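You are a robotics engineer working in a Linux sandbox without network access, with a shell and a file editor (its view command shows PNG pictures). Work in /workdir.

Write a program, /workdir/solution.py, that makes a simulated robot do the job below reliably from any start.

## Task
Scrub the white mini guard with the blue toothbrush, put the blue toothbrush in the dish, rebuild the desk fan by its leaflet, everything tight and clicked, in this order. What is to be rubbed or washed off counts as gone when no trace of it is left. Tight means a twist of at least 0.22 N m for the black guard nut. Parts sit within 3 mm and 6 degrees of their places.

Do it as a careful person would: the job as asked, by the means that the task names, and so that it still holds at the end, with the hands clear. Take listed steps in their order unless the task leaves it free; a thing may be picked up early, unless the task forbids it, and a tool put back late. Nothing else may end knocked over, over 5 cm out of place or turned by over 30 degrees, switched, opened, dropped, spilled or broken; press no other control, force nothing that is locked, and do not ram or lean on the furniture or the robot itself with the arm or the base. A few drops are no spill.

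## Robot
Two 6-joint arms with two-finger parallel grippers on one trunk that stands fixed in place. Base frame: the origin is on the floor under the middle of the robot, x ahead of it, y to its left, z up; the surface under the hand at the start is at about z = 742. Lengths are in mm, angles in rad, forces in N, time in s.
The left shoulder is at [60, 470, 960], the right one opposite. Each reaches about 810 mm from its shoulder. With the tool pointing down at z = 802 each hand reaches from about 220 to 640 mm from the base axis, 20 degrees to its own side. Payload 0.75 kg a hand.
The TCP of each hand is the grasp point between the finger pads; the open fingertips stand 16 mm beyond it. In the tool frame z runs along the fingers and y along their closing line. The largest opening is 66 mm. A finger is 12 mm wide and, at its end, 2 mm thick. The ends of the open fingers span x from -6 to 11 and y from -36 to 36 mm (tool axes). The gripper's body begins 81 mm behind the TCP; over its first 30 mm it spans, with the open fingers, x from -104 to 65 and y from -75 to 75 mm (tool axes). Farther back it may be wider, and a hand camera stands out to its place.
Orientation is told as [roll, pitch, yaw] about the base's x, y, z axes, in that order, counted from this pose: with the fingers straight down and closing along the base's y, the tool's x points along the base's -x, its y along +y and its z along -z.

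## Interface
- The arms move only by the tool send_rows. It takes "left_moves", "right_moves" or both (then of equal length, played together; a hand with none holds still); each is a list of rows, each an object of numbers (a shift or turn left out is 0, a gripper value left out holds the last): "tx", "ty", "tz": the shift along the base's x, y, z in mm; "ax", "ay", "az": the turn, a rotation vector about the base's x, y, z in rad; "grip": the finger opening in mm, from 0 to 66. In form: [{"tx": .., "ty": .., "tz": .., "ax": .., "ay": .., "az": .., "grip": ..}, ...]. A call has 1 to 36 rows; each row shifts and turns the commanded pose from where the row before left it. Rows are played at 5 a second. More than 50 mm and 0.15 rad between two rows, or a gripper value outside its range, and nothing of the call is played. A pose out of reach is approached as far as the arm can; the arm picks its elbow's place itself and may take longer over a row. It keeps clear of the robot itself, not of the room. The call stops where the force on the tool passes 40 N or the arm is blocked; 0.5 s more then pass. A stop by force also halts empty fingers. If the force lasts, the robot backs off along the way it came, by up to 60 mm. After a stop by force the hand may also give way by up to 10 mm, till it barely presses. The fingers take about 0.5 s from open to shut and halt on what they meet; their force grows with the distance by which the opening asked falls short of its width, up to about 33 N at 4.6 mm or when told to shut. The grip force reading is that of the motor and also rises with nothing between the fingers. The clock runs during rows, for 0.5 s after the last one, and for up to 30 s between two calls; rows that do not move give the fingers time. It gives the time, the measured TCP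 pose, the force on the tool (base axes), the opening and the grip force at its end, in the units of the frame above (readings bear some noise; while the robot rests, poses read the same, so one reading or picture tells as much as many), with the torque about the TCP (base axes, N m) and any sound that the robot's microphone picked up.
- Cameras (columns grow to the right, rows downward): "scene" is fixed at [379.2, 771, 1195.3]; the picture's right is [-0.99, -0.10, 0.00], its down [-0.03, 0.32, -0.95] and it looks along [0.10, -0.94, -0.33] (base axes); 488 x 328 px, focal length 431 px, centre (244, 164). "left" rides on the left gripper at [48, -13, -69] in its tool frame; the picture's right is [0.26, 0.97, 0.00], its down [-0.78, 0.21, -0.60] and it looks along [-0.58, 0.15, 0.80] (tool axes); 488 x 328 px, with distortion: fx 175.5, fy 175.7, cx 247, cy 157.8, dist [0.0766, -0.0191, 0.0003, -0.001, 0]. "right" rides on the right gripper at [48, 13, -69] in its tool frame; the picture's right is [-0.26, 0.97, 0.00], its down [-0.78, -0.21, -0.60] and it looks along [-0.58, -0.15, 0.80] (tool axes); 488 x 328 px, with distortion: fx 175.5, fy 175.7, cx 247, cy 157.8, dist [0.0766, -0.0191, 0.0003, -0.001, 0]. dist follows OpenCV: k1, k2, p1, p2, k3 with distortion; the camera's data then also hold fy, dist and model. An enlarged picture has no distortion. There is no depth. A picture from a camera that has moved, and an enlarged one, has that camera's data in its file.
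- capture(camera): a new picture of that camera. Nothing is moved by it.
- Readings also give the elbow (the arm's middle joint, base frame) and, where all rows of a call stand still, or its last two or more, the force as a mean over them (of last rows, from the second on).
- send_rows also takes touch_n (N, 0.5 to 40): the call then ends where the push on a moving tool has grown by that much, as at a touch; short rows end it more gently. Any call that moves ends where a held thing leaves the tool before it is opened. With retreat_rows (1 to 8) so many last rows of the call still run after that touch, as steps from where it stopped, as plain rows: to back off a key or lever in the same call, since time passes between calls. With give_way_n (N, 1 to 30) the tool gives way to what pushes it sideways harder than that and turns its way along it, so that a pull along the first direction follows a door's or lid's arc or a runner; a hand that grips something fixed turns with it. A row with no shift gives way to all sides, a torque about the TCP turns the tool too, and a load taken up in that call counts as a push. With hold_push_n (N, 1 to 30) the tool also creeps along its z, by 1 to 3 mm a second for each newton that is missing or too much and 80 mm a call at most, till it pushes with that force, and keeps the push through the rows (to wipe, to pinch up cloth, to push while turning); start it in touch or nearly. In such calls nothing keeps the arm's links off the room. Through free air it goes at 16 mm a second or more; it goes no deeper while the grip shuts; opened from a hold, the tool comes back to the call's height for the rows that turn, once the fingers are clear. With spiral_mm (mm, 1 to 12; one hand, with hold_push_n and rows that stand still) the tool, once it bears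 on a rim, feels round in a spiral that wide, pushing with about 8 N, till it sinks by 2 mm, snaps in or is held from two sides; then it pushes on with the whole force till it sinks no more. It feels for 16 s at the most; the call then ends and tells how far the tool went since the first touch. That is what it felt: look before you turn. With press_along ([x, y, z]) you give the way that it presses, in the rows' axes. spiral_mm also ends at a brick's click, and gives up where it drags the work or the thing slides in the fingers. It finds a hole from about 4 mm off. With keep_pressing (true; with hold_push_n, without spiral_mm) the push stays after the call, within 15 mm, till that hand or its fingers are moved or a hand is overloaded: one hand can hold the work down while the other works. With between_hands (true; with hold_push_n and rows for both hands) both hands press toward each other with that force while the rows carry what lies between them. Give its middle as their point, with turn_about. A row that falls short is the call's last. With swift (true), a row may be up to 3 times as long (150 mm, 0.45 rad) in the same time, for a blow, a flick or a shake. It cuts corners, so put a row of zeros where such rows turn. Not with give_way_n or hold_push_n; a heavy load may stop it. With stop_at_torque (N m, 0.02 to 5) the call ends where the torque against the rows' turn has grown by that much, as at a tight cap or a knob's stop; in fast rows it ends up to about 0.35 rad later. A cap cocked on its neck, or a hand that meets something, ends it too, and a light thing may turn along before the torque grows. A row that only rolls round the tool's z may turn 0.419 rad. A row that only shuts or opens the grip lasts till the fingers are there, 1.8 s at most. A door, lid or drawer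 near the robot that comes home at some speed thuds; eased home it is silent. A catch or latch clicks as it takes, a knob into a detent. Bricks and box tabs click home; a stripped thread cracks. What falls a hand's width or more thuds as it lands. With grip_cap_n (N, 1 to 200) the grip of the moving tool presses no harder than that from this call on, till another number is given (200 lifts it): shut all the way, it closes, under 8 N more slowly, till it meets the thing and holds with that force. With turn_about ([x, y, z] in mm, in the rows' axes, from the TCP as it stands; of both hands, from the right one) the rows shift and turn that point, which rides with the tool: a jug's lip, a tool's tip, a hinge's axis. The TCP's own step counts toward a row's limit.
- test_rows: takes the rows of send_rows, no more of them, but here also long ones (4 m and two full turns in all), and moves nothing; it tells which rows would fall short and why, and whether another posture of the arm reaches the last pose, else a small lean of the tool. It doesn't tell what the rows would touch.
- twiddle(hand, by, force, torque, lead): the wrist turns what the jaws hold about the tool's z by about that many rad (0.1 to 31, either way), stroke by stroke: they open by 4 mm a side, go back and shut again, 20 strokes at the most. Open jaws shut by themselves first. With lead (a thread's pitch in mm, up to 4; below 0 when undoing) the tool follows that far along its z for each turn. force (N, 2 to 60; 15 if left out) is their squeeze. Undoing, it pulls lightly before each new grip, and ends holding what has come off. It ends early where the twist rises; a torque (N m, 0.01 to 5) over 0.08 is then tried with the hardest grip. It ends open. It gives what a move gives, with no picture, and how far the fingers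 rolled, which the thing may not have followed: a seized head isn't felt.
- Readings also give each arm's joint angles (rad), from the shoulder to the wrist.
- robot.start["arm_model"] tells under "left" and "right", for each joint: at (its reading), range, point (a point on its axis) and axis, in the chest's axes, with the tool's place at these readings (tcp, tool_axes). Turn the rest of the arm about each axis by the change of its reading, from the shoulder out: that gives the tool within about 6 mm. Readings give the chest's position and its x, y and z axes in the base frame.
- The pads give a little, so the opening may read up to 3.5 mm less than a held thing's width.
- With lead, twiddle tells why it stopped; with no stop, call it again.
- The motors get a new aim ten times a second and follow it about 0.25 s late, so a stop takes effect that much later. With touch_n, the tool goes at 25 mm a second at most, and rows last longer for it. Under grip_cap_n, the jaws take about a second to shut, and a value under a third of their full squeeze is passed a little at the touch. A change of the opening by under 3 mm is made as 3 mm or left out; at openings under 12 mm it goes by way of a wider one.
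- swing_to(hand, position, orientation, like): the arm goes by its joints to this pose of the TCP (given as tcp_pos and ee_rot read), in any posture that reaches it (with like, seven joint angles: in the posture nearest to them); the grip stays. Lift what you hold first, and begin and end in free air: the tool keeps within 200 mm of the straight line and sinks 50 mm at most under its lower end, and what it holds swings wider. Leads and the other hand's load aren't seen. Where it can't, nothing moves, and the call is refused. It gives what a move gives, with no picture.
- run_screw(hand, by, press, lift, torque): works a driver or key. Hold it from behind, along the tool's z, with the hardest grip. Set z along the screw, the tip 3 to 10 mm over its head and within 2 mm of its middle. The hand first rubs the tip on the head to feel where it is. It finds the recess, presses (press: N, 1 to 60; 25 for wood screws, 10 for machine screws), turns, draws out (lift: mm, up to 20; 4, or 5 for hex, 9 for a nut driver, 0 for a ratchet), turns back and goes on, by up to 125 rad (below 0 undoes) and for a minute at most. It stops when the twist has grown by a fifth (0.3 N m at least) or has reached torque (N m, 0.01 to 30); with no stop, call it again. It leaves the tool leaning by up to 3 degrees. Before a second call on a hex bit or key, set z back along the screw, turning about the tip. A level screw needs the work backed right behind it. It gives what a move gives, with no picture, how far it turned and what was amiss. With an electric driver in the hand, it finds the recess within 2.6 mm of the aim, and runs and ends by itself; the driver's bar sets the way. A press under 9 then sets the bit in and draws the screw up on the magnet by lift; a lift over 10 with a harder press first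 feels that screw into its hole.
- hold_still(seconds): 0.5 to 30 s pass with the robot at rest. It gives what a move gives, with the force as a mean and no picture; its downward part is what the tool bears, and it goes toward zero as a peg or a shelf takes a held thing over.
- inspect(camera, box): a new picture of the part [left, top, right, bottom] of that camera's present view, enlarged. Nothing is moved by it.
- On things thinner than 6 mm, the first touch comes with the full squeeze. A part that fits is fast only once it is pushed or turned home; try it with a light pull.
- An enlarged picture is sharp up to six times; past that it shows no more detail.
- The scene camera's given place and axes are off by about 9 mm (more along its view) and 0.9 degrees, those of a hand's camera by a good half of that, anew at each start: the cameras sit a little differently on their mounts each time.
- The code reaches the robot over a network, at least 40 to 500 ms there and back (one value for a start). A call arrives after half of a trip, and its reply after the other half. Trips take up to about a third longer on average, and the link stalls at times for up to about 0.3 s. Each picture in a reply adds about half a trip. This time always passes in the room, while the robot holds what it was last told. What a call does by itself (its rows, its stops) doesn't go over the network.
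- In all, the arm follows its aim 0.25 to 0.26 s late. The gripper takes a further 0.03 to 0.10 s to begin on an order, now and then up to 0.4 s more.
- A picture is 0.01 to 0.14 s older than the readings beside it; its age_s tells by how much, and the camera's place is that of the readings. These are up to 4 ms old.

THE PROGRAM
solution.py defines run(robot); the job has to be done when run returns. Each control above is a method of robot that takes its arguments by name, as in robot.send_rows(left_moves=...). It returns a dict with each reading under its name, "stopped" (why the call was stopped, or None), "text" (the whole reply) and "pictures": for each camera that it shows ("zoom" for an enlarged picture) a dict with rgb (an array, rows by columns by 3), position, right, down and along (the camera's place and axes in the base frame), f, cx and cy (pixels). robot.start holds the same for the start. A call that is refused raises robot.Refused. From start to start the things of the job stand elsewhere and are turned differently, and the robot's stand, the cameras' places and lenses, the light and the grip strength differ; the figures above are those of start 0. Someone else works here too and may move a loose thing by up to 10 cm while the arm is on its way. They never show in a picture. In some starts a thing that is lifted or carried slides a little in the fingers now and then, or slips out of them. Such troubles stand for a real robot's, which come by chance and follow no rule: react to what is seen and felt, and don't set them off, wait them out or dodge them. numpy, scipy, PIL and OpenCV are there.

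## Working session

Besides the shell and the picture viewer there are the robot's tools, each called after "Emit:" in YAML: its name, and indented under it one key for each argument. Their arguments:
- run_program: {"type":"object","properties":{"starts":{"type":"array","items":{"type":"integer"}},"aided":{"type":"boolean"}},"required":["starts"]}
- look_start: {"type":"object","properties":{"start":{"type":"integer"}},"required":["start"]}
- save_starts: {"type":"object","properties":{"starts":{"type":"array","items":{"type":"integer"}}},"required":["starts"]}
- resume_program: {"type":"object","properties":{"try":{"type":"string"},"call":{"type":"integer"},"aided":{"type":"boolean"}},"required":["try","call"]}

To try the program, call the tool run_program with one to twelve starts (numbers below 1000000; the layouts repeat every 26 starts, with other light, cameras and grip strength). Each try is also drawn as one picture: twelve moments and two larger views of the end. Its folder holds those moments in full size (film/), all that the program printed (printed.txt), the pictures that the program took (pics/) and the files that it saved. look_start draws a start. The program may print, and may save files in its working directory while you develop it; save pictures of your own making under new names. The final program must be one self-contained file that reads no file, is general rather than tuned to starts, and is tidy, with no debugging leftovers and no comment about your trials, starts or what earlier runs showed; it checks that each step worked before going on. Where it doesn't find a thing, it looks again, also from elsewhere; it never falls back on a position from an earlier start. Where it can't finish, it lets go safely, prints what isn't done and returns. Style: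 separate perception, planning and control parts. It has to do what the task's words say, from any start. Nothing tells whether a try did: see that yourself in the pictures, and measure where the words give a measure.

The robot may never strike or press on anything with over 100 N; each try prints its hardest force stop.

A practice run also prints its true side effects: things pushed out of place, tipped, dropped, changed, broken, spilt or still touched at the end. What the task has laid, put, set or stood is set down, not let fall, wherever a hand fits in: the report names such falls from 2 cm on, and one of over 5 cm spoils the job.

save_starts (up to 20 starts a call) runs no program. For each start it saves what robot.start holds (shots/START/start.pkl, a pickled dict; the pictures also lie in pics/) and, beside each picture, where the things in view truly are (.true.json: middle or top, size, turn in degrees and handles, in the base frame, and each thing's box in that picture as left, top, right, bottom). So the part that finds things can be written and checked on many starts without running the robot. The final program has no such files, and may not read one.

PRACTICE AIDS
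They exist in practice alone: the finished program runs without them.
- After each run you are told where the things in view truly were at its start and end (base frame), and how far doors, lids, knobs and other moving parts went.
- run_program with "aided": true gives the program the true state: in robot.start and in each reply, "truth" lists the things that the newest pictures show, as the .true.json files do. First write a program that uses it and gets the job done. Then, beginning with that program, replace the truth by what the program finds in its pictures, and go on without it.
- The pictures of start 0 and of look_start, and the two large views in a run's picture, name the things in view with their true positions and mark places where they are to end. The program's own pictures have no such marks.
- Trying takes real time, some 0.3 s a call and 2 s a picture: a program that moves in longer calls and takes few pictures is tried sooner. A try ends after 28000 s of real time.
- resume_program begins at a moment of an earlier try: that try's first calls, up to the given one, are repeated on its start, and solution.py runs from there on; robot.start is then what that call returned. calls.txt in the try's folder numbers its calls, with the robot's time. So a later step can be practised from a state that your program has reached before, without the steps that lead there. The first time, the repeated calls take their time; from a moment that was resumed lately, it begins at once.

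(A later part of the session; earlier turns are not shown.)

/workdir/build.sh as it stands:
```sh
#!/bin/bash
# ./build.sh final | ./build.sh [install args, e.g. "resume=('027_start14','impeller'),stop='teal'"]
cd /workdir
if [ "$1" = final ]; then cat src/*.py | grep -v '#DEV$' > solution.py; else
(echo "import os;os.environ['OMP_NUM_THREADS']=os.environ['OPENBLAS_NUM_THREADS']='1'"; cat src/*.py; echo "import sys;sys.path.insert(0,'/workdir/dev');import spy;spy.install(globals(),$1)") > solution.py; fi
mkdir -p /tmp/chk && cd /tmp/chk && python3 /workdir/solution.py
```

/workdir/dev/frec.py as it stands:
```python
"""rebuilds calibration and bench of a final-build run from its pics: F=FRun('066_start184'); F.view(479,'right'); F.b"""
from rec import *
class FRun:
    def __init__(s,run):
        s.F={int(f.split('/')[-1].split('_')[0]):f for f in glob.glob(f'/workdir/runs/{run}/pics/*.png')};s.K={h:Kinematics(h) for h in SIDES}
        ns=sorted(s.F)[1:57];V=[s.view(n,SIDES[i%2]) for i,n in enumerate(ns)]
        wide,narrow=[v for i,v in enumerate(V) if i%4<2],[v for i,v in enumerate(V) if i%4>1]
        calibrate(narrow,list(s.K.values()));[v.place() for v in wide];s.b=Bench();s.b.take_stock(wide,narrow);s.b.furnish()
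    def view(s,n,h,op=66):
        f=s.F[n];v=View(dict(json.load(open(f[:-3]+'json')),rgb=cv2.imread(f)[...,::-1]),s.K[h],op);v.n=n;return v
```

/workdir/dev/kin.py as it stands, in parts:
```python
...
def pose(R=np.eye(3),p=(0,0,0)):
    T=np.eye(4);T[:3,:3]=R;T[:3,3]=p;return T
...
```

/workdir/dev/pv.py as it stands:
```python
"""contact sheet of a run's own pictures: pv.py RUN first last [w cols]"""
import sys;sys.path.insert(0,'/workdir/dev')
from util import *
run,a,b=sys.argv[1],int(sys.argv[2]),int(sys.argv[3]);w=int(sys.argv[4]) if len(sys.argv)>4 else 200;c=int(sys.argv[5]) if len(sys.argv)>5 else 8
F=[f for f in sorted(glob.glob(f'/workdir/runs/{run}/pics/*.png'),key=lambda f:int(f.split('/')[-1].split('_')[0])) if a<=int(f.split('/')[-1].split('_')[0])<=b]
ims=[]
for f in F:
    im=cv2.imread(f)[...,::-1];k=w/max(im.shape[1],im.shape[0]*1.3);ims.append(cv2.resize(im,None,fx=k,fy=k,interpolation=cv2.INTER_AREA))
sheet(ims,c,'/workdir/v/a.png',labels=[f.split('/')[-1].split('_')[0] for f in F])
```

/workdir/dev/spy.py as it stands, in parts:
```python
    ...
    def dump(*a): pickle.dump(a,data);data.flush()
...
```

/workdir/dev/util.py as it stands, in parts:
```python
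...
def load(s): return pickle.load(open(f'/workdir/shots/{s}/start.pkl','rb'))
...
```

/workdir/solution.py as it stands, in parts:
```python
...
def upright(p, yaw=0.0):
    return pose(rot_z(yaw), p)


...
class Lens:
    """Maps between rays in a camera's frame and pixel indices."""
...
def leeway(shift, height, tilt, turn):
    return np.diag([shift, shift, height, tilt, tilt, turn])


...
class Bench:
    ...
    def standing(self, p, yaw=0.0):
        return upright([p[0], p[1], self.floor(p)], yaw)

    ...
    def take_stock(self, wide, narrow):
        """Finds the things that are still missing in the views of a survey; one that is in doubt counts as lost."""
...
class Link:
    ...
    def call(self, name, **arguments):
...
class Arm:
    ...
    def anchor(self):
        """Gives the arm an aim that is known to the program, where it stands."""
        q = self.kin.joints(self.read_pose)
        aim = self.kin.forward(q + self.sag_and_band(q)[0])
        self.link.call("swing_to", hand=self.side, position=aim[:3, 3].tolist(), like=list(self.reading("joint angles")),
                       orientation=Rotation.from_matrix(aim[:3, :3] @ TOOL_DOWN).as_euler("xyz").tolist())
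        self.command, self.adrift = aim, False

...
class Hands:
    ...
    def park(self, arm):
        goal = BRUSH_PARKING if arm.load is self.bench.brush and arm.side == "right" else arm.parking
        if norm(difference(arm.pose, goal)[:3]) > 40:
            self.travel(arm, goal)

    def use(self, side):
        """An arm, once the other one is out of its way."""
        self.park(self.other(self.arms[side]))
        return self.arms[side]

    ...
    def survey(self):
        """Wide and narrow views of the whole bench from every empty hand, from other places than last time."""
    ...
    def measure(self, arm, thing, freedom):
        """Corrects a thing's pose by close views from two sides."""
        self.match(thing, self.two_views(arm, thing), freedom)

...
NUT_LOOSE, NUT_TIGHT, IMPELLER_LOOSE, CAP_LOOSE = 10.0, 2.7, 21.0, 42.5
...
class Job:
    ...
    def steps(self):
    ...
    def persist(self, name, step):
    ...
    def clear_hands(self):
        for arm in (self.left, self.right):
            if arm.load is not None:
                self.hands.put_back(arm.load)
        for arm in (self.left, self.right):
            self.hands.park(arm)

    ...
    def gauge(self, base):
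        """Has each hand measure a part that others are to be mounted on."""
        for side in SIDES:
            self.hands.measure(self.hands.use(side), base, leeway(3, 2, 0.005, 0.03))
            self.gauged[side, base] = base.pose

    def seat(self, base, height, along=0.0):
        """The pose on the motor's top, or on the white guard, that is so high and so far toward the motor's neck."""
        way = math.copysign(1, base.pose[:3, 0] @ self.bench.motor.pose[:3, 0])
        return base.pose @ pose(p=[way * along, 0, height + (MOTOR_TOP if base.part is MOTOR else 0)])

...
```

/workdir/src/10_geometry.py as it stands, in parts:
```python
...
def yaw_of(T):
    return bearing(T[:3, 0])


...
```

```bash
cd /workdir; cat src/50_plan.py
```

```text
# ======================================================================
# Planning: postures and routes
# ======================================================================

class Trouble(Exception):
    """A step did not go as planned; it may be tried again."""


class Lost(Trouble):
    """A thing has to be looked for anew."""

    def __init__(self, thing, reason="is not where it was"):
        super().__init__(f"the {thing.part.name} {reason}")
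        thing.lost, thing.mounted = True, False


REACH = 596.0
ROUTE_MARGIN = 22.0


@functools.lru_cache(maxsize=None)
def hand_points(opening):
    """Points on the gripper's surface, in the tool frame."""
    points = [(x, s * (opening / 2 + y), z) for s in BOTH
              for z, back, front, thick in ((16, -3, 8, 2), (8, -6, 10, 6), (0, -9, 13, 10), (-20, -17, 19, 16), (-44, -27, 27, 24))
              for x, y in ((back, 0), (front, 0), (back / 2, thick), (front / 2, thick))]
    points += [(x, y, -75) for x in (-18, 0, 18) for y in (-75, -55, -35, 35, 55, 75)]
    points += [(x, y, -95) for x in (-30, 30) for y in (-75, -45, -15, 15, 45, 75)]
    points += [(x, y, z) for x, z in ((50, -68), (65, -79), (-52, -92), (-70, -92), (-88, -92), (-106, -92)) for y in (-24, -8, 8, 24)]
    points += [(x, y, z) for x, z in ((65, -95), (-114, -135)) for y in (-24, 0, 24)]
    return np.vstack([points] + [38 * spokes(6) + z * UP for z in (-130, -175, -225)])


def strain(kin, T):
    """How awkward a tool pose is for an arm; infinite if the arm can't take it."""
    stretch = math.hypot(*kin.wrist(T))
    if stretch > REACH + 4:
        return math.inf
    q = kin.joints(T)
    q[5] -= kin.joint_error[5]
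    wrist_bend = q[4] * (1.0 if abs(q[3]) < math.pi / 2 else abs(math.sin(q[3])))
    if (q < kin.LOW).any() or (q > kin.HIGH).any() or wrist_bend < kin.LOW[4]:
        return math.inf
    excess = np.maximum(0, [(stretch - 550) / 28, (stretch - 593) / 2.5, (q[1] - 1.15) / 0.015, (0.5 - wrist_bend) / 0.2,
                            (abs(q[5]) - 2.85) / 0.12])
    return excess @ excess + 0.15 * (q[3] ** 2 + q[5] ** 2)


def crowding(points, solids, wanted=12.0):
    """A cost that grows as the points come nearer to the solids than is wanted."""
    return float(((np.maximum(0, wanted - gaps(points, solids)) / wanted) ** 3).sum()) * 12


def posture_cost(kin, T, opening, solids, floor):
    """The cost of bringing the hand to T along its fingers and of lifting it from there."""
    if (cost := strain(kin, T)) == math.inf or (cost := max(cost, strain(kin, raised(T, 25)))) == math.inf:
        return math.inf
    points = apply(T, hand_points(opening))
    fingers = hand_points(opening)[:, 2] > -50
    grazing = max(0.0, floor + 1 - points[fingers, 2].min())
    if grazing > 4 or points[~fingers, 2].min() < floor + 12:
        return math.inf
    tight = crowding(np.vstack([points, points - 30 * T[:3, 2]]), solids)
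    return math.inf if tight > 12 and gaps(points, solids).min() < -0.5 else cost + tight + 30 * math.sqrt(grazing)


def within_reach(kin, T, slack=0.5):
    """T, drawn in level toward the shoulder if the arm is too short for it, and tilted if the wrist can't bend so far."""
    wrist = kin.wrist(T)
    share = math.sqrt(max(0.0, (REACH + slack) ** 2 - wrist[2] ** 2)) / norm(wrist[:2])
    q = kin.joints(shifted(T, wrist * [1, 1, 0] * min(0.0, share - 1)))
    q[4] = min(q[4], kin.HIGH[4] + 0.02)
    return kin.forward(q)


def vertical(kin, T, z):
    """Poses from T up to the height z."""
    return [within_reach(kin, P) for P in [T] + between(T, raised(T, max(0.0, z - T[2, 3])), 10, 1)]


def sweep(kin, A, B):
    """Poses from A to B that keep a held thing level if the wrist allows it, whichever way it has to turn."""
    def split(T):
        M = T[:3, :3] @ TOOL_DOWN
        yaw = math.atan2(M[1, 0] - M[0, 1], M[0, 0] + M[1, 1])
        return np.r_[T[:3, 3], rotvec(rot_z(-yaw) @ M), yaw]

    def poses(turn):
        count = 2 + int(max(norm(b[:3] - a[:3]) / 14, norm(b[3:6] - a[3:6]) / 0.05, abs(turn) / 0.1))
        return [within_reach(kin, pose(rot_z(v[6]) @ rot(v[3:6]) @ TOOL_DOWN, v[:3]))
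                for v in np.linspace(a, np.r_[b[:6], a[6] + turn], count)]

    a, b = split(A), split(B)
    short = wrap(b[6] - a[6])
    for turn in (short, short - math.copysign(2 * math.pi, short)):
        path = poses(turn)
        q = np.array([kin.joints(T) for T in path])
        if np.abs(np.diff(q, axis=0)).max() < 0.8 and np.abs(q[:, 3::2]).max() <= max(2.95, np.abs(q[[0, -1], 3::2]).max()):
            return path
    return [kin.forward(angles) for angles in np.linspace(kin.joints(A), kin.joints(B), 50)]


def way_out(kin, T, points, solids):
    """The pose beside T, or T itself, from which the hand can rise most freely."""
    def cost(shift):
        start = within_reach(kin, shifted(T, shift))
        path = between(T, start, 8, 1) + vertical(kin, start, TABLE_Z + 230)[1:]
        return 0.02 * norm(shift) + sum(crowding(apply(P, points), solids, min(18.0, 6 + norm((P - T)[:3, 3]) / 8)) for P in path)

    room = np.array([gaps(apply(P, points), solids) for P in vertical(kin, T, TABLE_Z + 230)])
    if (room > np.minimum(room[0] - 1, 10)).all():
        return T
    solids = solids[room.min(0) < 140]
    shifts = [np.zeros(3)] + [d * way + rise * UP for way in spokes(12)
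                              for d, rise in ((15, 3), (35, 3), (60, 3), (30, 30), (60, 45), (90, 30), (90, 60), (125, 60))]
    return within_reach(kin, shifted(T, min(shifts, key=cost)))


def route(kin, start, goal, points, solids, floor):
    """Legs of poses that take these points of the tool from start to goal, no higher than need be."""
    ends = [way_out(kin, T, points, solids) for T in (start, goal)]
    solids = np.vstack([solids, block((0, 1500), (-1500, 1500), floor)])
    best, legs = -math.inf, None
    for z in np.arange(min(start[2, 3], goal[2, 3], 1090), 1100, 15):
        up, down = (vertical(kin, T, z) for T in ends)
        across = sweep(kin, up[-1], down[-1])
        room = gaps(np.vstack([apply(T, points) for T in across]), solids).min()
        if room > best + 1:
            best, legs = room, [[start, up[0]], up, across, down[::-1], [down[0], goal]]
        if room >= ROUTE_MARGIN:
            break
    if best < 3:
        raise Trouble("there is no free way for the hand")
    return [leg for leg in legs if not is_near(leg[0], leg[-1], 0.5)]


def vantage(kin, target, distance, points, solids, turn=0.0, lean=0.0, aim=0.13):
    """A free tool pose from which the hand's camera sees the target, about as turned and leaning as asked."""
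    def view_from(yaw, slant, far):
        R = tool_rotation(bearing(target - kin.shoulder) + yaw, slant)
        return pose(R, target - R @ (kin.mount[:3, 3] + far * unit([-aim, -0.04 * kin.sign, 1])))

    def cost(choice):
        T = view_from(*choice)
        away = 12 * (choice[0] - turn) ** 2 + 25 * (choice[1] - lean) ** 2 + (choice[2] - distance) / 12
        return away + strain(kin, T) + 4 * crowding(apply(T, points), solids, 35.0)

    choice = min(itertools.product((turn, turn * 0.6, turn * 0.3), np.arange(-0.1, 1.0, 0.1),
                                   distance + np.array([0, 30, 70, 120])), key=cost)
    return within_reach(kin, view_from(*choice))


# ======================================================================
# Planning: which hand takes what, how, and by way of where
# ======================================================================

Hold = collections.namedtuple("Hold", "cost pose roll")
Leg = collections.namedtuple("Leg", "cost side grasp start end")
Stroke = collections.namedtuple("Stroke", "cost ends hand handle")


def alike(part, T, count):
    """The poses in which a part lies just as it does at T; so many if it is round."""
    return [T @ pose(rot_z(turn)) for turn in np.arange(0, 2 * math.pi - 0.01, part.period or 2 * math.pi / count)]


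def least(holds):
    return min((hold.cost for hold in holds.values()), default=math.inf)


class Planner:
    FERRY_COST = 7.0

    def __init__(self, bench, kins):
        self.bench, self.kins = bench, kins
        self.mishaps = []

    def wariness(self, T):
        """A cost for tool poses like those in which a hand has run into something."""
        offs = [difference(T, mishap) for mishap in self.mishaps if norm((T - mishap)[:3, 3]) < 70]
        return sum(25 * max(0.0, 1 - norm(off[3:]) / 0.8) for off in offs)

    def holds(self, part, T, solids, yaws=60, sides=SIDES):
        """The best hold on a part lying at T, for each hand and grasp that has one."""
        found, poses, floor = {}, alike(part, T, yaws), self.bench.floor(T[:3, 3])
        solids = solids[gaps(apply(T, [50 * UP]), solids) < 160 + part.radius]
        for side in sides:
            for index, grasp in enumerate(part.grasps):
                costs = [posture_cost(self.kins[side], P @ grasp.tool, part.opening, solids, floor) + self.wariness(P @ grasp.tool)
                         for P in poses]
                if min(costs) < math.inf:
                    P = poses[int(np.argmin(costs))]
                    found[side, index] = Hold(min(costs) + grasp.cost / 2, P, self.kins[side].joints(P @ grasp.tool)[5])
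        return found

    @staticmethod
    def best_leg(part, taking, leaving):
        """The best carry between two sets of holds; a leaning hand swings wide when it rolls."""
        best = Leg(math.inf, None, None, None, None)
        for side, index in taking.keys() & leaving.keys():
            first, last, grasp = taking[side, index], leaving[side, index], part.grasps[index]
            cost = first.cost + last.cost + 15 * norm(grasp.tool[:2, 2]) ** 2 * max(0.0, abs(first.roll - last.roll) - 2.2) ** 2
            best = min(best, Leg(cost, side, grasp, first.pose, last.pose), key=lambda leg: leg.cost)
        return best

    def spots(self, part, solids):
        """Free places on the mat for a part, well apart, each with its cost."""
        corner, points, found = self.bench.motor.pose[:2, 3] + MAT + [[35, 20], [-110, -20]], outline(part.solids), []
        for yaw in np.arange(0, part.period or 0.1, math.pi / 6):
            poses = [self.bench.standing(p, yaw) @ part.lying for p in itertools.product(*(np.arange(a, b, 16) for a, b in corner.T))]
            room = np.array([gaps(apply(T, points), solids).min() for T in poses])
            chosen = []
            for i in np.argsort(-room):
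                if room[i] > 9 and all(norm(poses[i][:2, 3] - T[:2, 3]) > 35 for T, _ in chosen):
                    chosen.append((poses[i], 25 / room[i]))
            found += chosen
        return found

    def by_way_of_mat(self, thing, seat, solids, later, stopovers=()):
        """The best leg to a place on the mat, costed with the leg that goes on from there among `later` solids."""
        part = thing.part
        taking, seating = self.holds(part, thing.pose, solids), self.holds(part, seat, later, sides=part.hands)
        best = self.best_leg(part, {}, {})
        for spot, cost in self.spots(part, later) + list(stopovers):
            onward = self.holds(part, spot, later, 16)
            cost += self.FERRY_COST + min(self.best_leg(part, onward, seating).cost,
                                          math.inf if later is solids else least(onward) + 2 * self.FERRY_COST)
            if cost < best.cost:
                leg = self.best_leg(part, taking, onward if later is solids else self.holds(part, spot, solids, 16))
                best = min(best, leg._replace(cost=leg.cost + cost), key=lambda leg: leg.cost)
        return best

    def next_leg(self, thing, seat, stopovers=()):
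        """The next carry that brings a thing toward its seat, and whether it ends there."""
        part, solids = thing.part, self.bench.solids(thing)
        direct = self.best_leg(part, self.holds(part, thing.pose, solids), self.holds(part, seat, solids, sides=part.hands))
        if direct.cost > self.FERRY_COST + 3:
            ferry = self.by_way_of_mat(thing, seat, solids, solids, stopovers)
            if ferry.cost < direct.cost:
                return ferry, False
        if direct.cost == math.inf:
            raise Lost(thing, "lies where no hand can fetch it")
        return direct, True

    def clearing_leg(self, thing, seat, cover):
        """A carry that takes a thing out from where `cover` will overhang it; None if it can stay."""
        solids = self.bench.solids(thing)
        later = np.vstack([solids, cover])
        now, then = (least(self.holds(thing.part, thing.pose, s)) for s in (solids, later))
        above = apply(thing.pose, np.outer(np.arange(0, 200, 10), UP))
        if then < now + 3 and gaps(above, cover).min() > thing.part.radius + 20:
            return None
        leg = self.by_way_of_mat(thing, seat, solids, later)
        return leg if leg.cost < math.inf else None

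    def dragging_leg(self, guard):
        """A drag by a lug that gets the teal guard out to where its knob is free; None if it is best taken as it lies."""
        solids, floor, points = self.bench.solids(guard), self.bench.floor(guard.middle), outline(TEAL_GUARD.solids)
        here = least(self.holds(TEAL_GUARD, guard.pose, solids))
        if here < 15 or abs(guard.pose[2, 3] - floor) > 4:
            return None
        taking, options = self.holds(TEAL_BY_LUG, guard.pose, solids), []
        wanted = np.minimum(gaps(apply(guard.pose, points), solids) - 1, 8)
        for shift in (distance * way for way in spokes(16) for distance in (40, 70, 100)):
            swept = np.vstack([apply(guard.pose, points) + share * shift for share in np.linspace(0, 1, 11)])
            if (gaps(swept, solids) > wanted).all() and (there := least(self.holds(TEAL_GUARD, shifted(guard.pose, shift), solids))) < 8:
                for (side, index), hold in taking.items():
                    grasp = TEAL_BY_LUG.grasps[index]
                    on_way = max(posture_cost(self.kins[side], shifted(hold.pose @ grasp.tool, share * shift),
                                              TEAL_BY_LUG.opening, solids, floor) for share in (0.3, 0.6, 1))
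                    cost = hold.cost + on_way / 4 + there + norm(shift) / 40
                    options.append(Leg(cost, side, grasp, hold.pose, shifted(hold.pose, shift)))
        return min((leg for leg in options if leg.cost < here + 35), key=lambda leg: leg.cost, default=None)

    def resting_place(self, thing, side, held):
        """Where a hand can best set down a thing as it holds it now, so that it is easy to take again."""
        part, solids = thing.part, self.bench.solids(thing)

        def cost(T):
            return posture_cost(self.kins[side], T @ held, part.opening, solids, self.bench.floor(T[:3, 3]))

        if part is not BRUSH and tilt_of(thing.came_from) < 0.05 and cost(thing.came_from) < 8:
            return thing.came_from
        options = [(extra + least(self.holds(part, spot, solids, 12, part.hands)), min(alike(part, spot, 12), key=cost))
                   for spot, extra in self.spots(part, solids)]
        lowest, place = min(((extra + cost(T), T) for extra, T in options), key=lambda o: o[0], default=(math.inf, None))
        return place if lowest < math.inf else thing.came_from

    def can_seat(self, thing, side, T, rise):
        """Whether a hand that holds a thing reaches the tool pose T from above, and is free there."""
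        free = gaps(apply(T, hand_points(thing.part.width)), self.bench.solids(thing)).min() > -2
        return free and max(norm(self.kins[side].wrist(P)) for P in (T, raised(T, rise))) < REACH + 7

    def best_touch(self, thing, poses):
        """The hand and the one of these tool poses with which shut fingers best touch a thing; None if there is none."""
        solids, options = self.bench.solids(thing), list(itertools.product(SIDES, poses))
        costs = [10 * norm(T[:2, 2]) ** 2 + posture_cost(self.kins[side], raised(T, 8), 0, solids, TABLE_Z) for side, T in options]
        return options[int(np.argmin(costs))] if min(costs) < math.inf else None

    def pressing_touch(self, thing):
        top = apply(thing.pose, thing.part.height * UP)
        return self.best_touch(thing, [fingertip(top, lean, yaw) for lean in np.arange(0, 0.8, 0.1) for yaw in np.arange(-3, 3, 0.25)])

    def righting_leg(self, cap):
        """A carry that stands a fallen cap up, or else lays it on its side so that the next one can."""
        solids, options = self.bench.solids(cap), []

        def holds(T):
            return self.holds(FALLEN_CAP, T, solids, 2 if abs(T[2, 2]) < 0.8 else 24)

        taking = holds(cap.pose)
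        for spot, cost in self.spots(CAP, solids)[:10]:
            standing = holds(spot)
            options.append((cost, self.best_leg(FALLEN_CAP, taking, standing)))
            for lying in (holds(spot @ tipped_cap(bearing(way), math.pi / 2)) for way in spokes(12)):
                onward = 2 * self.FERRY_COST + self.best_leg(FALLEN_CAP, lying, standing).cost
                options.append((cost + onward, self.best_leg(FALLEN_CAP, taking, lying)))
        extra, leg = min(options, key=lambda option: option[0] + option[1].cost)
        if extra + leg.cost == math.inf:
            raise Lost(cap, "lies where no hand can stand it up")
        return leg

    def rescuing_leg(self):
        """A carry by the handle that brings the brush, however it lies, toward its rest; None if it can be taken as it lies.

        There its head hangs free and rolls it onto its bristles; the hand slants to give that a start.
        """
        brush, rest, options = self.bench.brush, self.bench.brush_rest, []
        here, on_rest = (least(self.holds(BRUSH, T, self.bench.solids(brush), sides=BRUSH.hands)) for T in (brush.pose, rest))
        takeable = abs(roll_of(brush.pose)) < 0.35 and here < math.inf
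        if takeable and here < on_rest + 25:
            return None
        roll = round(roll_of(brush.pose) / (math.pi / 2)) * math.pi / 2
        by_handle = dataclasses.replace(brush, part=rolled_brush(roll))
        in_dish = [(raised(T @ by_handle.part.lying, 3), 60) for T in alike(DISH, self.bench.dish.pose, 2)]
        for way, slant in itertools.product(BOTH if abs(roll) > 3 else [np.sign(roll)], (0.8, 0.6, 0.3) if roll else [0.0]):
            with contextlib.suppress(Trouble):
                seat = rest @ pose(p=[0, -way * (3 + 2 * abs(roll)), 2]) @ brush_roll(roll - way * slant, HANDLE_AXIS)
                leg, _ = self.next_leg(by_handle, seat, in_dish)
                toward_motor = way * rest[:3, 1] @ (self.bench.motor.pose - rest)[:3, 3] > 0
                options.append(leg._replace(cost=leg.cost + 100 * max(0.0, 0.4 + abs(roll) / 8 - slant) + 12 * toward_motor))
        if not options and not takeable:
            raise Lost(brush, "lies where no hand can get at it")
        return min(options, key=lambda leg: leg.cost, default=None)

    def scrubbing_leg(self, brush_held):
        """A carry of the white guard to where it can be turned and both hands reach it well; None if it can stay."""
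        guard, later = self.bench.white, self.bench.solids(self.bench.white, self.bench.brush)
        solids = later if brush_held else self.bench.solids(guard)
        swept = np.vstack([outline(WHITE_GUARD.solids[:5]), 123 * spokes(40) + 33 * UP])

        def cost(T):
            left, right = (norm((T[:3, 3] - kin.shoulder)[:2]) for kin in self.kins.values())
            excess = np.maximum(0, [left - 510, right - 660, 370 - T[0, 3], 2 * min(400 - T[0, 3], left - 445)])
            return 2 * crowding(apply(T, swept), later, 30.0) + excess @ excess / 25 ** 2

        spots = [self.bench.standing(p, yaw_of(guard.pose)) for p in itertools.product(range(320, 520, 10), range(0, 280, 10))]
        spot = min((T for T in spots if gaps(apply(T, swept), solids).min() > 0), key=cost, default=guard.pose)
        if cost(guard.pose) < cost(spot) + 1.5:
            return None
        for sides in (("left",), SIDES) if brush_held else (SIDES,):
            leg = self.best_leg(WHITE_GUARD, *(self.holds(WHITE_GUARD, T, solids, sides=sides) for T in (guard.pose, spot)))
            if leg.cost < math.inf:
                return leg
        return None

    def strokes(self, place, spot, held):
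        """The ways, best first, for the right hand to brush a spot on the white guard with only the bristles touching.

        They run toward the shoulder and away from it, since the arm gives way sideways.
        """
        kin, middle = self.kins["right"], apply(place, 53.5 * heading(spot) + 3.5 * UP)
        solids = np.vstack([self.bench.solids(self.bench.brush, self.bench.white), placed(WHITE_GUARD.solids[2:], place)])
        solids = solids[gaps(middle[None], solids) < 200]
        shapes = apply(held, hand_points(BRUSH.width)), outline(BRUSH.solids[:-1])
        homeward, found = bearing(kin.shoulder - middle), []
        for turn, tilt in itertools.product(np.arange(-1, 1.1, 0.25), np.arange(0.3, 0.8, 0.08)):
            R = rot_z(homeward + turn) @ rot_y(tilt)
            ends = [pose(R, middle + 12 * s * heading(homeward) - R @ BRISTLE_TIP) for s in BOTH]
            cost = strain(kin, ends[1] @ held) + 15 * (tilt - 0.45) ** 2
            if cost < 10:
                hand, handle = (np.vstack([apply(T, points) for T in ends]) for points in shapes)
                cost += 2 * crowding(handle, solids, 18.0) + 2 * crowding(hand, solids, 8.0)
                found.append(Stroke(cost, ends, np.vstack([hand, hand + 50 * UP]), np.vstack([handle, handle + 50 * UP])))
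        return sorted((stroke for stroke in found if stroke.cost < 10), key=lambda stroke: stroke.cost)

    def scrubbing_hold(self, held, spots):
        """How the left hand is to grip and turn the white guard, and the strokes for which it then leaves room.

        Clockwise turns are preferred, so that one hold after another brings all spots round.
        """
        guard, kin = self.bench.white, self.kins["left"]
        solids, floor = self.bench.solids(guard, self.bench.brush), self.bench.floor(guard.middle)
        places = {step: guard.pose @ pose(rot_z(step * math.pi / 8)) for step in range(-7, 3)}
        ways = functools.cache(lambda step, spot: self.strokes(places[step], spot, held))
        options = []
        for half, grasp, steps in itertools.product((0, math.pi), WHITE_GUARD.grasps, (range(0, -8, -1), range(3))):
            grasp = grasp._replace(tool=pose(rot_z(half)) @ grasp.tool)
            tool, worst = guard.pose @ grasp.tool, 0.0
            for step in steps:
                before, tool = kin.joints(tool), places[step] @ grasp.tool
                worst = max(worst, posture_cost(kin, tool, WHITE_GUARD.opening, solids, floor))
                if worst > 10 or abs(kin.joints(tool)[5]) > 2.8 or np.abs(kin.joints(tool) - before).max() > 1.5:
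                    break
                holder = apply(tool, hand_points(2))
                free = [next((way for way in ways(step, spot) if cdist(holder, way.handle).min() > 30
                              and cdist(holder, way.hand).min() > 44), None) for spot in spots]
                strokes = [way for way in free if way is not None]
                cost = worst + grasp.cost + 2 * step + sum(way.cost - 16 for way in strokes)
                options.append((Leg(cost, "left", grasp, guard.pose, places[step]), strokes))
        if not options:
            raise Trouble("the left hand can't hold the white guard")
        return min(options, key=lambda option: option[0].cost)
```

```bash
cd /workdir; cat src/60_arm.py; cat src/38_bench.py
```

```text
# ======================================================================
# Control: the arms
# ======================================================================

class Link:
    """The robot, its newest readings and the sounds that it has heard."""

    MAX_ROWS = 36

    def __init__(self, robot):
        self.robot = robot
        self.readings = robot.start
        self.sounds = []

    def call(self, name, **arguments):
        try:
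            reply = getattr(self.robot, name)(**arguments)
        except self.robot.Refused as refusal:
            raise Trouble(f"the robot refused {name}: {refusal}") from refusal
        if "left_tcp_pos" in reply:
            self.readings = reply
        if reply.get("heard"):
            self.sounds.append(str(reply["heard"]))
        return reply

    def play(self, aims, rest=0, **options):
        """Sends each arm through its commanded poses; returns why that was stopped, or None."""
        rows = {arm: arm.rows(poses) for arm, poses in aims.items()}
        count = max(map(len, rows.values())) + rest
        for queue in rows.values():
            queue += [(queue[-1][0], {})] * (count - len(queue))
        for first in range(0, count, self.MAX_ROWS):
            batch = {arm: queue[first:first + self.MAX_ROWS] for arm, queue in rows.items()}
            moves = {f"{arm.side}_moves": [row for _, row in queue] for arm, queue in batch.items()}
            stopped = self.call("send_rows", **moves, **options)["stopped"]
            for arm, queue in batch.items():
                arm.note_command(queue[-1][0], stopped)
            if stopped:
                return stopped
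        return None


def eased(count):
    """Shares of a way, one for each row, that start and end gently."""
    u = (np.arange(count) + 1) / count
    return 0.4 * u + 0.6 * u * u * (3 - 2 * u)


class Arm:
    """Moves one hand in true poses, making up for its joints' sag and friction."""

    STIFFNESS = np.array([43.0, 265.0, 227.0, 78.0, 37.0, 10.4])
    STEADY_BOX = [70, 0, 418, 234]

    def __init__(self, link, side):
        self.link, self.side = link, side
        self.kin = Kinematics(side)
        self.lens = Lens(link.robot.start["pictures"][side])
        self.parking = pose(tool_rotation(0), [300, -450 * self.kin.sign, 1010])
        self.command = None
        self.adrift = True
        self.lead = np.zeros(6)
        self.load = None
        self.grasp = None

    def reading(self, name):
        return self.link.readings[f"{self.side}_{name}"]

    @property
    def read_pose(self):
        return pose(Rotation.from_euler("xyz", self.reading("ee_rot")).as_matrix() @ TOOL_DOWN, self.reading("tcp_pos"))

    @property
    def joints(self):
        return self.kin.joints(self.read_pose) + self.kin.joint_error

    @property
    def pose(self):
        return self.kin.forward(self.joints)

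    @property
    def opening(self):
        return self.reading("gripper_width")

    @property
    def has_lost_load(self):
        return self.load is not None and self.opening < 0.4 * self.load.part.width

    @property
    def points(self):
        """Points on the hand and on what it holds, in the tool frame."""
        points = hand_points(round(self.opening))
        return points if self.load is None else np.vstack([points, apply(inverse(self.grasp), outline(self.load.part.solids))])

    def sag_and_band(self, q):
        """Middle and half width of the range by which a joint's aim leads it without moving it."""
        tool, points, axes = self.kin.chain(q)
        masses = (0.8 * (points[1] + 0.7 * (points[2] - points[1])) + 0.75 * (points[2] + 0.62 * (points[3] - points[2]))
                  + 0.85 * (points[3] + 75 * tool[:3, 2]) - 2.4 * points[1])
        torque = np.cross(masses, -9.81 * UP) @ axes[1] / 1000
        return np.array([0, -2.8 * torque, -6, 0, 0, 0]) / 1000, np.array([2, 2 * abs(torque) + 0.5, 8, 3, 4, 2]) / 1000

    def anchor(self):
        """Gives the arm an aim that is known to the program, where it stands."""
        q = self.kin.joints(self.read_pose)
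        aim = self.kin.forward(q + self.sag_and_band(q)[0])
        self.link.call("swing_to", hand=self.side, position=aim[:3, 3].tolist(), like=list(self.reading("joint angles")),
                       orientation=Rotation.from_matrix(aim[:3, :3] @ TOOL_DOWN).as_euler("xyz").tolist())
        self.command, self.adrift = aim, False

    def note_command(self, aim, stopped):
        """After a stop the arm's aim is only roughly known, until it is anchored again."""
        self.command = self.read_pose if stopped else aim
        self.adrift = self.adrift or bool(stopped)

    def review_command(self):
        """Near its full reach the robot leaves part of a stretch undone; in free air the elbow shows how much."""
        q, aim, wrist = self.kin.joints(self.read_pose), self.kin.joints(self.command), self.kin.wrist(self.command)
        sag, band = self.sag_and_band(q)
        aim[2] = q[2] + sag[2] + np.clip(aim[2] - q[2] - sag[2], -1.4 * band[2], 1.4 * band[2])
        if norm(wrist) > 560:
            self.command = shifted(self.command, wrist * (norm(self.kin.wrist(self.kin.forward(aim))) / norm(wrist) - 1))

    def aims(self, joint_path):
        """Commanded poses that take the arm through these true joint angles."""
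        out, before = [], self.joints
        for q in joint_path:
            sag, band = self.sag_and_band(q)
            self.lead = np.clip(self.lead + (q - before) / 0.001, -1, 1)
            out.append(self.kin.forward(q - self.kin.joint_error + sag + 0.7 * band * self.lead))
            before = q
        return out

    def rows(self, aims):
        out, before = [], self.command
        for aim in aims:
            for T in between(before, aim, 48.0, 0.145):
                step = as_played(difference(T, before))
                before = nudged(before, step)
                out.append((before, as_row(step)))
        return out

    def send(self, aims, rest=0):
        if self.has_lost_load:
            raise Trouble(f"the {self.load.part.name} has slipped out of the fingers")
        stopped = self.link.play({self: aims}, rest)
        if stopped:
            raise Trouble(f"the {self.side} hand was stopped: {stopped}")

    def follow(self, path, speed):
        """Goes along closely spaced poses, at `speed` mm a row."""
        joints = np.array([self.kin.joints(T) for T in path])
        if np.abs(np.diff(joints, axis=0)).max() > 1.2:
            raise Trouble(f"the {self.side} wrist would have to flip")
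        steps = np.maximum(norm(np.diff([T[:3, 3] for T in path], axis=0)), 230 * np.abs(np.diff(joints, axis=0)).max(1))
        way = np.r_[0, np.cumsum(steps)]
        stations = way[-1] * eased(math.ceil(way[-1] / speed) + 1)
        self.send(self.aims(np.column_stack([np.interp(stations, way, q) for q in joints.T])))
        if not is_near(self.pose, path[-1], 45):
            self.adrift = True
            raise Trouble(f"the {self.side} hand has fallen short")

    def line(self, T, speed=12.0):
        self.follow([self.pose] + [within_reach(self.kin, P, 3) for P in between(self.pose, T, 8, 0.05)], speed)

    def settle(self, T, tolerance=0.5):
        """Eases the hand onto a pose nearby, against its joints' friction; the height matters least."""
        scale = np.array([1, 1, 0.5, 60, 60, 60])
        for slack in tolerance * np.linspace(1, 2.8, 12):
            if not is_near(T, self.pose, 28):
                raise Trouble(f"the {self.side} hand has not got to its place")
            self.review_command()
            error = difference(T, self.pose)
            if norm((error * scale)[:3]) < slack and norm(error[3:]) < 0.024 * slack:
                return
            q = self.joints
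            sag, band = self.sag_and_band(q)
            J = self.kin.jacobian(q) * scale[:, None]
            damping = np.diag([120, 60, 60, 10, 10, 10]) * (1.0 if norm((error * scale)[:3]) < 2.5 else 0.2)
            step = np.linalg.solve(J.T @ J + damping ** 2, J.T @ (error * scale))
            lead = self.kin.joints(self.command) + self.kin.joint_error - q - sag
            way = np.sign(step) * (np.abs(step) * norm(J.T) > 0.15)
            lead = np.where(way != 0, way * np.clip(way * lead + 0.08 * band, 0.55 * band, 2 * band) + step, 0.7 * lead)
            self.lead = np.clip(lead / band, -1, 1)
            self.send([self.kin.forward(q + sag + lead - self.kin.joint_error)])

    def reach(self, T, speed=8.0, tolerance=0.5):
        self.line(T, speed)
        self.settle(within_reach(self.kin, T, 4.5), tolerance)

    def circle(self, T, radius):
        """Aims the hand once round a pose, on a level circle."""
        poses = [shifted(T, radius * way) for way in spokes(10)] + [T]
        self.send(self.aims([self.kin.joints(within_reach(self.kin, P, 3)) for P in poses]))

    def relax(self):
        """Takes the push off whatever the hand bears on."""
        self.lead[:] = 0
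        self.send(self.aims([self.joints]))

    def yielding(self):
        """How far the joints' aims must lead for each newton with which the fingertips are to press down."""
        return self.kin.jacobian(self.joints, apply(self.pose, [0, 0, 14]))[2] / -1000 / self.STIFFNESS

    def press(self, done, limit, step=3):
        """Presses straight down where the hand touches, harder and harder until `done` or the limit in N."""
        start = self.pose
        self.line(raised(start, -4), 3)
        pushed, lowered = self.yielding(), self.kin.joints(raised(self.pose, -1)) - self.joints
        aim = self.kin.joints(self.command)
        for force in np.arange(step, 1.4 * limit, step):
            felt = self.reading("ft_force")
            if done() or felt[2] > limit or norm(felt) > max(35, limit) or norm(difference(self.pose, start)[:3]) > 5:
                break
            self.send([self.kin.forward(aim + force * (0.65 * pushed + 0.43 * lowered))])
        self.relax()

    def roll(self, angle, step, **options):
        """Turns the hand about its fingers' axis; returns why that was stopped, or None."""
        count = math.ceil(abs(angle) / step) or 1
        twist = as_played(np.r_[0, 0, 0, angle / count * self.command[:3, 2]])
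        stopped = self.link.call("send_rows", **{f"{self.side}_moves": [as_row(twist)] * count}, **options)["stopped"]
        self.note_command(nudged(self.command, count * twist), stopped)
        return stopped

    def set_fingers(self, opening, force=200):
        rows = [{"grip": float(opening)}] + [{}] * (1 if opening else 2)
        reply = self.link.call("send_rows", **{f"{self.side}_moves": rows}, grip_cap_n=force)
        self.note_command(self.command, reply["stopped"])

    def pause(self):
        self.link.call("hold_still", seconds=0.5)

    def come_to_rest(self):
        try:
            self.anchor()
        except Trouble:
            self.pause()

    def picture(self):
        return View(self.link.call("capture", camera=self.side)["pictures"][self.side], self.kin, self.opening)

    def enlarged(self, box):
        return View(self.link.call("inspect", camera=self.side, box=box)["pictures"]["zoom"], self.kin, self.opening)

    def close_up(self, point, radius):
        """An enlarged picture of what lies within the radius of a point."""
        ahead = apply(inverse(self.pose @ self.kin.mount), point)
        across = unit(np.cross([0, 1, 0], ahead))
        down = unit(np.cross(ahead, across))
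        pixels = self.lens.project(ahead + radius * np.array([across, -across, down, -down]))
        low = np.clip(pixels.min(0), 0, self.lens.size - 60)
        high = np.clip(pixels.max(0), low + 55, self.lens.size)
        return self.enlarged([int(v) for v in (*low, *high)])


def as_played(twist):
    """A row's twist, rounded as the robot rounds it."""
    return np.r_[twist[:3].round(1), twist[3:].round(4)]


def as_row(twist):
    return dict(zip(("tx", "ty", "tz", "ax", "ay", "az"), twist.tolist()))


# ======================================================================
# Perception: what lies where
# ======================================================================

@dataclasses.dataclass(eq=False)
class Thing:
    part: Part
    pose: np.ndarray = None
    came_from: np.ndarray = None
    lost: bool = False
    mounted: bool = False

    @property
    def middle(self):
        return apply(self.pose, 0.6 * self.part.height * UP)


def inside(area, points):
    return ((points[..., :2] > area[0]) & (points[..., :2] < area[1])).all(-1)


class Bench:
    """The things of the job, as they were last seen."""

    AREA = np.array([[200.0, -500.0], [870.0, 480.0]])

    def __init__(self):
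        self.things = [Thing(part) for part in (MOTOR, WHITE_GUARD, TEAL_GUARD, IMPELLER, BRUSH, DISH, NUT, CAP, CAP)]
        self.motor, self.white, self.teal, self.impeller, self.brush, self.dish, self.nut, *self.caps = self.things
        self.plane = np.array([0.0, 0.0, TABLE_Z])
        self.fixtures = np.array([ROBOT_STAND])
        self.brush_rest = None

    def floor(self, p):
        return self.plane @ [p[0] - 500, p[1], 1]

    def standing(self, p, yaw=0.0):
        return upright([p[0], p[1], self.floor(p)], yaw)

    def solids(self, *without):
        return np.vstack([self.fixtures] + [placed(t.part.solids, t.pose) for t in self.things
                                            if t.pose is not None and t not in without])

    def on_mat(self, points):
        return self.motor.pose is None or inside(self.motor.pose[:2, 3] + MAT, points)

    def behind_motor(self, eye, points):
        """Which of these points near the table the motor hides from an eye."""
        if self.motor.pose is None:
            return np.False_
        start, ray = points - self.motor.pose[:3, 3], eye - points
        passes = [norm((start + ray * (z - start[..., 2:]) / ray[..., 2:])[..., :2]) for z in (45, 70, MOTOR_TOP)]
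        return (np.min(passes, axis=0) < 48) & (start[..., 2] < 30)

    def levelled(self, part, T):
        """A measured pose, made exactly level if the part lies on the mat."""
        foot = T @ inverse(part.lying)
        on_mat = tilt_of(foot) < 0.03 + 1.5 / part.radius and abs(foot[2, 3] - self.floor(foot[:3, 3])) < 4
        return upright(foot[:3, 3], yaw_of(foot)) @ part.lying if on_mat else T

    def best_match(self, thing, matches, views, fitting):
        """The fit of a thing's edges that best bears out a match of its pattern; without a pose if there is none."""
        part, best, found = thing.part, 0.17, Fit(None)
        twins = [t.pose for t in self.things if t.part is part and t is not thing and t.pose is not None]
        for score, guess in sorted(matches, key=lambda match: -match[0]):
            top = apply(guess, part.height * UP)
            if score > max(0.46, math.sqrt(best)) and gaps(top[None], self.fixtures).min() > -6:
                fit = fitting(guess, [view for view in views if not self.behind_motor(view.eye, top)] or views)
                rating = part.rating(fit)
                worth = score ** 2 * rating * (1.0 if rating > part.sure_fit else 0.6 if rating > GOOD_FIT else 0.0)
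                if worth > best and all(norm(difference(fit.pose, twin)[:3]) > 14 for twin in twins):
                    best, found = worth, fit
        return found

    def find_again(self, thing, wide, narrow, area):
        """The pose in an area of a thing that may have been moved or dropped, even onto something; None if it isn't there."""
        part, matches = thing.part, []
        pattern, rim = part.fallen_pattern or part.pattern, part.radius + 80
        for height in (0, 20, 45, 70, 95, 120, 145):
            mosaic = Mosaic(wide, area[0] - rim, area[1] + rim, self.plane[2] + height, self.behind_motor)
            matches += mosaic.matches(pattern, part.yaws, 3 if height else 6, functools.partial(inside, area))
        matches = [home_in(pattern, guess, wide) for _, guess in sorted(matches, key=lambda match: -match[0])[:14]]
        matches = [(score, T @ part.lying) for score, T in matches]
        if isinstance(part, Guard):
            matches += [(fit.share, fit.pose) for fit in part.leaning_fits(self.motor.pose[:3, 3], narrow)]
        return self.best_match(thing, matches, narrow, functools.partial(part.fit_tumbled, floor=self.floor(area.mean(0)))).pose

    def take_stock(self, wide, narrow):
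        """Finds the things that are still missing in the views of a survey; one that is in doubt counts as lost."""
        mosaic = Mosaic(wide, *self.AREA, self.plane[2], self.behind_motor)
        for thing in self.things:
            if thing.pose is None:
                matches = mosaic.matches(thing.part.pattern, thing.part.yaws, 12, self.on_mat)
                fit = self.best_match(thing, matches, narrow, thing.part.fit_standing)
                thing.pose, thing.lost = fit.pose, thing.part.rating(fit) <= thing.part.sure_fit
        return [t for t in self.things if t.pose is None]

    def furnish(self):
        """Sets the table's plane and the fixed obstacles, once every thing has been found."""
        feet = np.array([t.pose[:3, 3] for t in (self.motor, self.white, self.teal, self.impeller, self.nut)])
        rows = np.vstack([np.column_stack([feet[:, :2] - [500, 0], np.ones(len(feet))]), 120 * np.eye(3)[:2]])
        self.plane = np.linalg.lstsq(rows, np.r_[feet[:, 2], 0, 0], rcond=None)[0]
        for thing in (self.nut, *self.caps):
            thing.pose = self.standing(thing.pose[:3, 3])
        self.brush_rest = self.brush.pose
        self.fixtures = np.vstack([ROBOT_STAND, placed(SURROUNDINGS, upright(self.motor.pose[:3, 3])),
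                                   placed(BRUSH_REST, self.brush_rest)])


DUST_BINS, SPOT_WIDTH = 60, 6.7


def dustiness(view, guard):
    """For each of the white guard's spokes, how much its picture varies along it; NaN where it is hidden."""
    points = apply(guard, np.arange(45, 68, 0.5)[:, None, None] * spokes(12 * DUST_BINS) + 4 * UP)
    grey, seen = ndimage.uniform_filter(view.sample(view.log_colour, points).mean(-1), 2), view.shows(points)
    seen = seen[4:] & seen[:-4]
    change, share = (x.mean(0).reshape(DUST_BINS, -1).mean(1) for x in (np.abs(grey[4:] - grey[:-4]) * seen, seen))
    return np.where(share > 0.3, change / np.maximum(share, 0.3), math.nan)


def dust_spots(levels, threshold):
    """Angles on the white guard at which to brush, spread over each dusty arc."""
    dusty = ndimage.median_filter(levels, 5, mode="wrap") > threshold
    first, spots = int(np.argmin(dusty)), []
    for arc, in ndimage.find_objects(ndimage.label(np.roll(dusty, -first))[0]):
        length = arc.stop - arc.start
        count = max(1, round(length / SPOT_WIDTH))
        spots += [(first + arc.start + length * (i + 0.5) / count) * 2 * math.pi / DUST_BINS for i in range(count)]
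    return spots
```

```bash
cd /workdir/dev; cat > /tmp/mk.py <<'E'
from frec import *
import os
K,b=pickle.load(open('/tmp/f307.pkl','rb')) if os.path.exists('/tmp/f307.pkl') else (lambda F:(F.K,F.b))(FRun('084_start307'))
pickle.dump(dict(kin={h:(k.joint_error,k.mount_error) for h,k in K.items()},plane=b.plane,fixtures=b.fixtures,rest=b.brush_rest,poses=[t.pose for t in b.things]),open('/workdir/dev/st307.pkl','wb'))
for t in b.things: print(t.part.name,t.pose[:3,3].round(),round(yaw_of(t.pose),2))
E
python3 - < /tmp/mk.py; cat ../runs/084_start307/printed.txt; sed -n 150,175p ../src/35_parts.py; python3 pv.py 084_start307 700 760 330 4
```

```text
motor [447. -94. 742.] 0.01
white mini guard [409. 180. 743.] 0.16
teal front guard [ 677. -107.  742.] 1.58
yellow impeller [665. 123. 743.] -0.0
blue toothbrush [ 473. -197.  744.] 0.15
dish [ 327. -119.  743.] 1.58
black guard nut [605. 267. 743.] 0.0
orange rim cap [680. 318. 743.] 0.0
orange rim cap [539. -58. 742.] 0.0
Trying to mount the teal guard: the teal front guard is not where it was.
Trying to mount the teal guard: the right hand was stopped: stopped in row 6 (right hand): the force on the tool passed its limit at 40 N (the readings are from after the stop); the commanded pose is now the measured one.
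Trying to mount the teal guard: the right hand was stopped: stopped in row 5 (right hand): the force on the tool passed its limit at 56 N (the readings are from after the stop); the commanded pose is now the measured one.
Trying to mount the teal guard: the right hand was stopped: stopped in row 5 (right hand): the force on the tool passed its limit at 61 N (the readings are from after the stop); the commanded pose is now the measured one.
Trying to mount the teal guard: the right hand has fallen short.
Trying to mount the teal guard: the teal front guard does not sit in its place.
The job is done.
    + [solid(33, TAB_TOP, 111 * s, half=(11, 9)) for s in BOTH] + [solid(TAB_TOP, 54, PIN_REACH * s, r=3) for s in BOTH],
    tuple(Grasp(pose(rot_z(0.5 + math.pi * k / 4)) @ pose(rot_y(0.43), [100, 0, 36]) @ pinch([0, 0, 0], lean, s * math.pi / 2, 20),
                8 * lean ** 2) for k in range(4) for s in BOTH for lean in (0, 0.25, 0.5)),
    width=2.1, opening=26, hub=WHITE_HUB, rim=halo(LIGHT, 0.3, 36, 100, 107, 24))

TEAL_RIM = halo(TEAL, 0.4, 3, 100, 109, 16) + stripe(TEAL, 0.5, 3, (-118, -109, 109, 118), 4, 17)

TEAL_GUARD = Guard(
    "teal front guard", 122, 46, math.pi, TEAL_RIM,
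    np.vstack([ring(-TEAL, 14.3, 46, 30), ring(TEAL, 100.3, 2, 48, wire=2.5), ring(TEAL, 74, 25, 16, wire=1.4)]
              + [ring(tone, r, z, 16, PIN_REACH * s, side=side) for s in BOTH
                 for tone, r, z, side in ((TEAL, 9, 4, FAR), (TEAL, 9, 0, NEAR), (-TEAL, 4.1, 4, NEAR))]),
    [solid(0, 12, r=103), solid(10, 22, r=94), solid(20, 28, r=78), solid(26, 33, r=48), solid(32, 46, r=19)]
    + [solid(0, 4, PIN_REACH * s, r=9) for s in BOTH],
    round_grasps(35, (0, 0.3, 0.45, 0.6, 0.7, -0.6, -0.7, -0.8, -0.9, -1.0), np.arange(12) * math.pi / 12),
    width=36, opening=58, fallen_pattern=TEAL_RIM + halo(TEAL, 0.7, 45, 17, 6, 20),
    hub=halo(TEAL, 0.7, 45, 17, 6, 8) + halo(LIGHT, 0.7, 45, 6, 17, 8), rim=halo(TEAL, 0.42, 2, 100, 107, 24))
TEAL_BY_LUG = dataclasses.replace(TEAL_GUARD, width=17.0, opening=27, grasps=[
    Grasp(pose(rot_z(turn), [-PIN_REACH, 0, 0]) @ pose(p=[-2.5, 0, 0]) @ grasp.tool, grasp.cost + 60 * turn ** 2)
    for turn in 0.26 * np.arange(-2, 3)
    for grasp in round_grasps(1, (0.4, 0.6, 0.7, 0.8)) + round_grasps(1, (-0.7, -0.8, -0.9, -1.0, -1.1), [math.pi])])

IMPELLER = Part(
    "yellow impeller", 24, 40, 0,
    halo(YELLOW + LIGHT / 2, 0.5, 20, 66, 84, 24) + halo(YELLOW, 0.25, 38, 10, 100, 12),
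    np.vstack([ring(LIGHT, 18, 40, 24, side=NEAR), ring(DARK, 15.8, 40), ring(LIGHT, 10.1, 40, 24), ring(DARK, 3.3, 40, 12)]),
```

View /workdir/v/a.png

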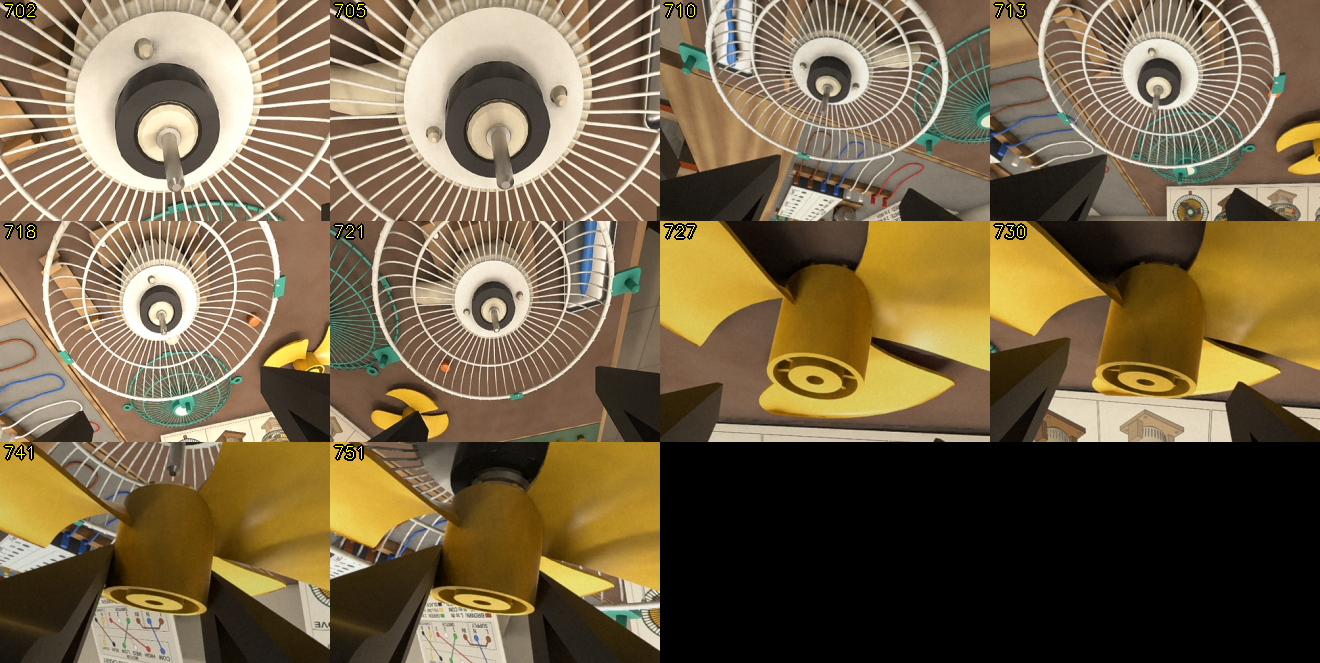

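```bash
cd /workdir; cat > dev/e7.py <<'E'
import pickle
st=pickle.load(open('/workdir/dev/st307.pkl','rb'));b=job.bench;H=job.hands
for h,a in H.arms.items():
    a.kin.joint_error,a.kin.mount_error=st['kin'][h];a.load=None
    a.lens=Lens(job.link.call('capture',camera=h)['pictures'][h])
b.plane,b.fixtures,b.brush_rest=st['plane'],st['fixtures'],st['rest']
for t,T in zip(b.things,st['poses']): t.pose,t.lost,t.mounted,t.came_from=T,False,False,None
m=b.motor
b.white.pose=job.seat(m,0);b.nut.pose=job.seat(m,NUT_TIGHT);b.impeller.pose=job.seat(m,20)
for t in (b.white,b.nut,b.impeller): t.mounted=True
b.brush.pose=job.brush_bed
b.teal.pose=upright([654.3,-60.3,743],1.58)
for a in H.arms.values(): a.anchor()
for a in H.arms.values(): H.park(a)
for c in b.caps: c.pose=None
wide,narrow=H.survey()
say('missing',[t.part.name for t in b.take_stock(wide,narrow)],[c.pose[:3,3] for c in b.caps if c.pose is not None])
for c in b.caps: c.pose=b.standing(c.pose[:3,3])
H.measure(H.use('right'),b.white,leeway(3,2,0.005,0.4))
job.gauge(b.white)
b.teal.lost=True
for name,step in job.steps()[7:8]: job.persist(name,step)
job.clear_hands()
E
./build.sh "resume=('082_start1035','teal'),exp='e7.py'"; grep -n "MOTOR_TOP =" src/*.py
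```

```text
(no output)
```

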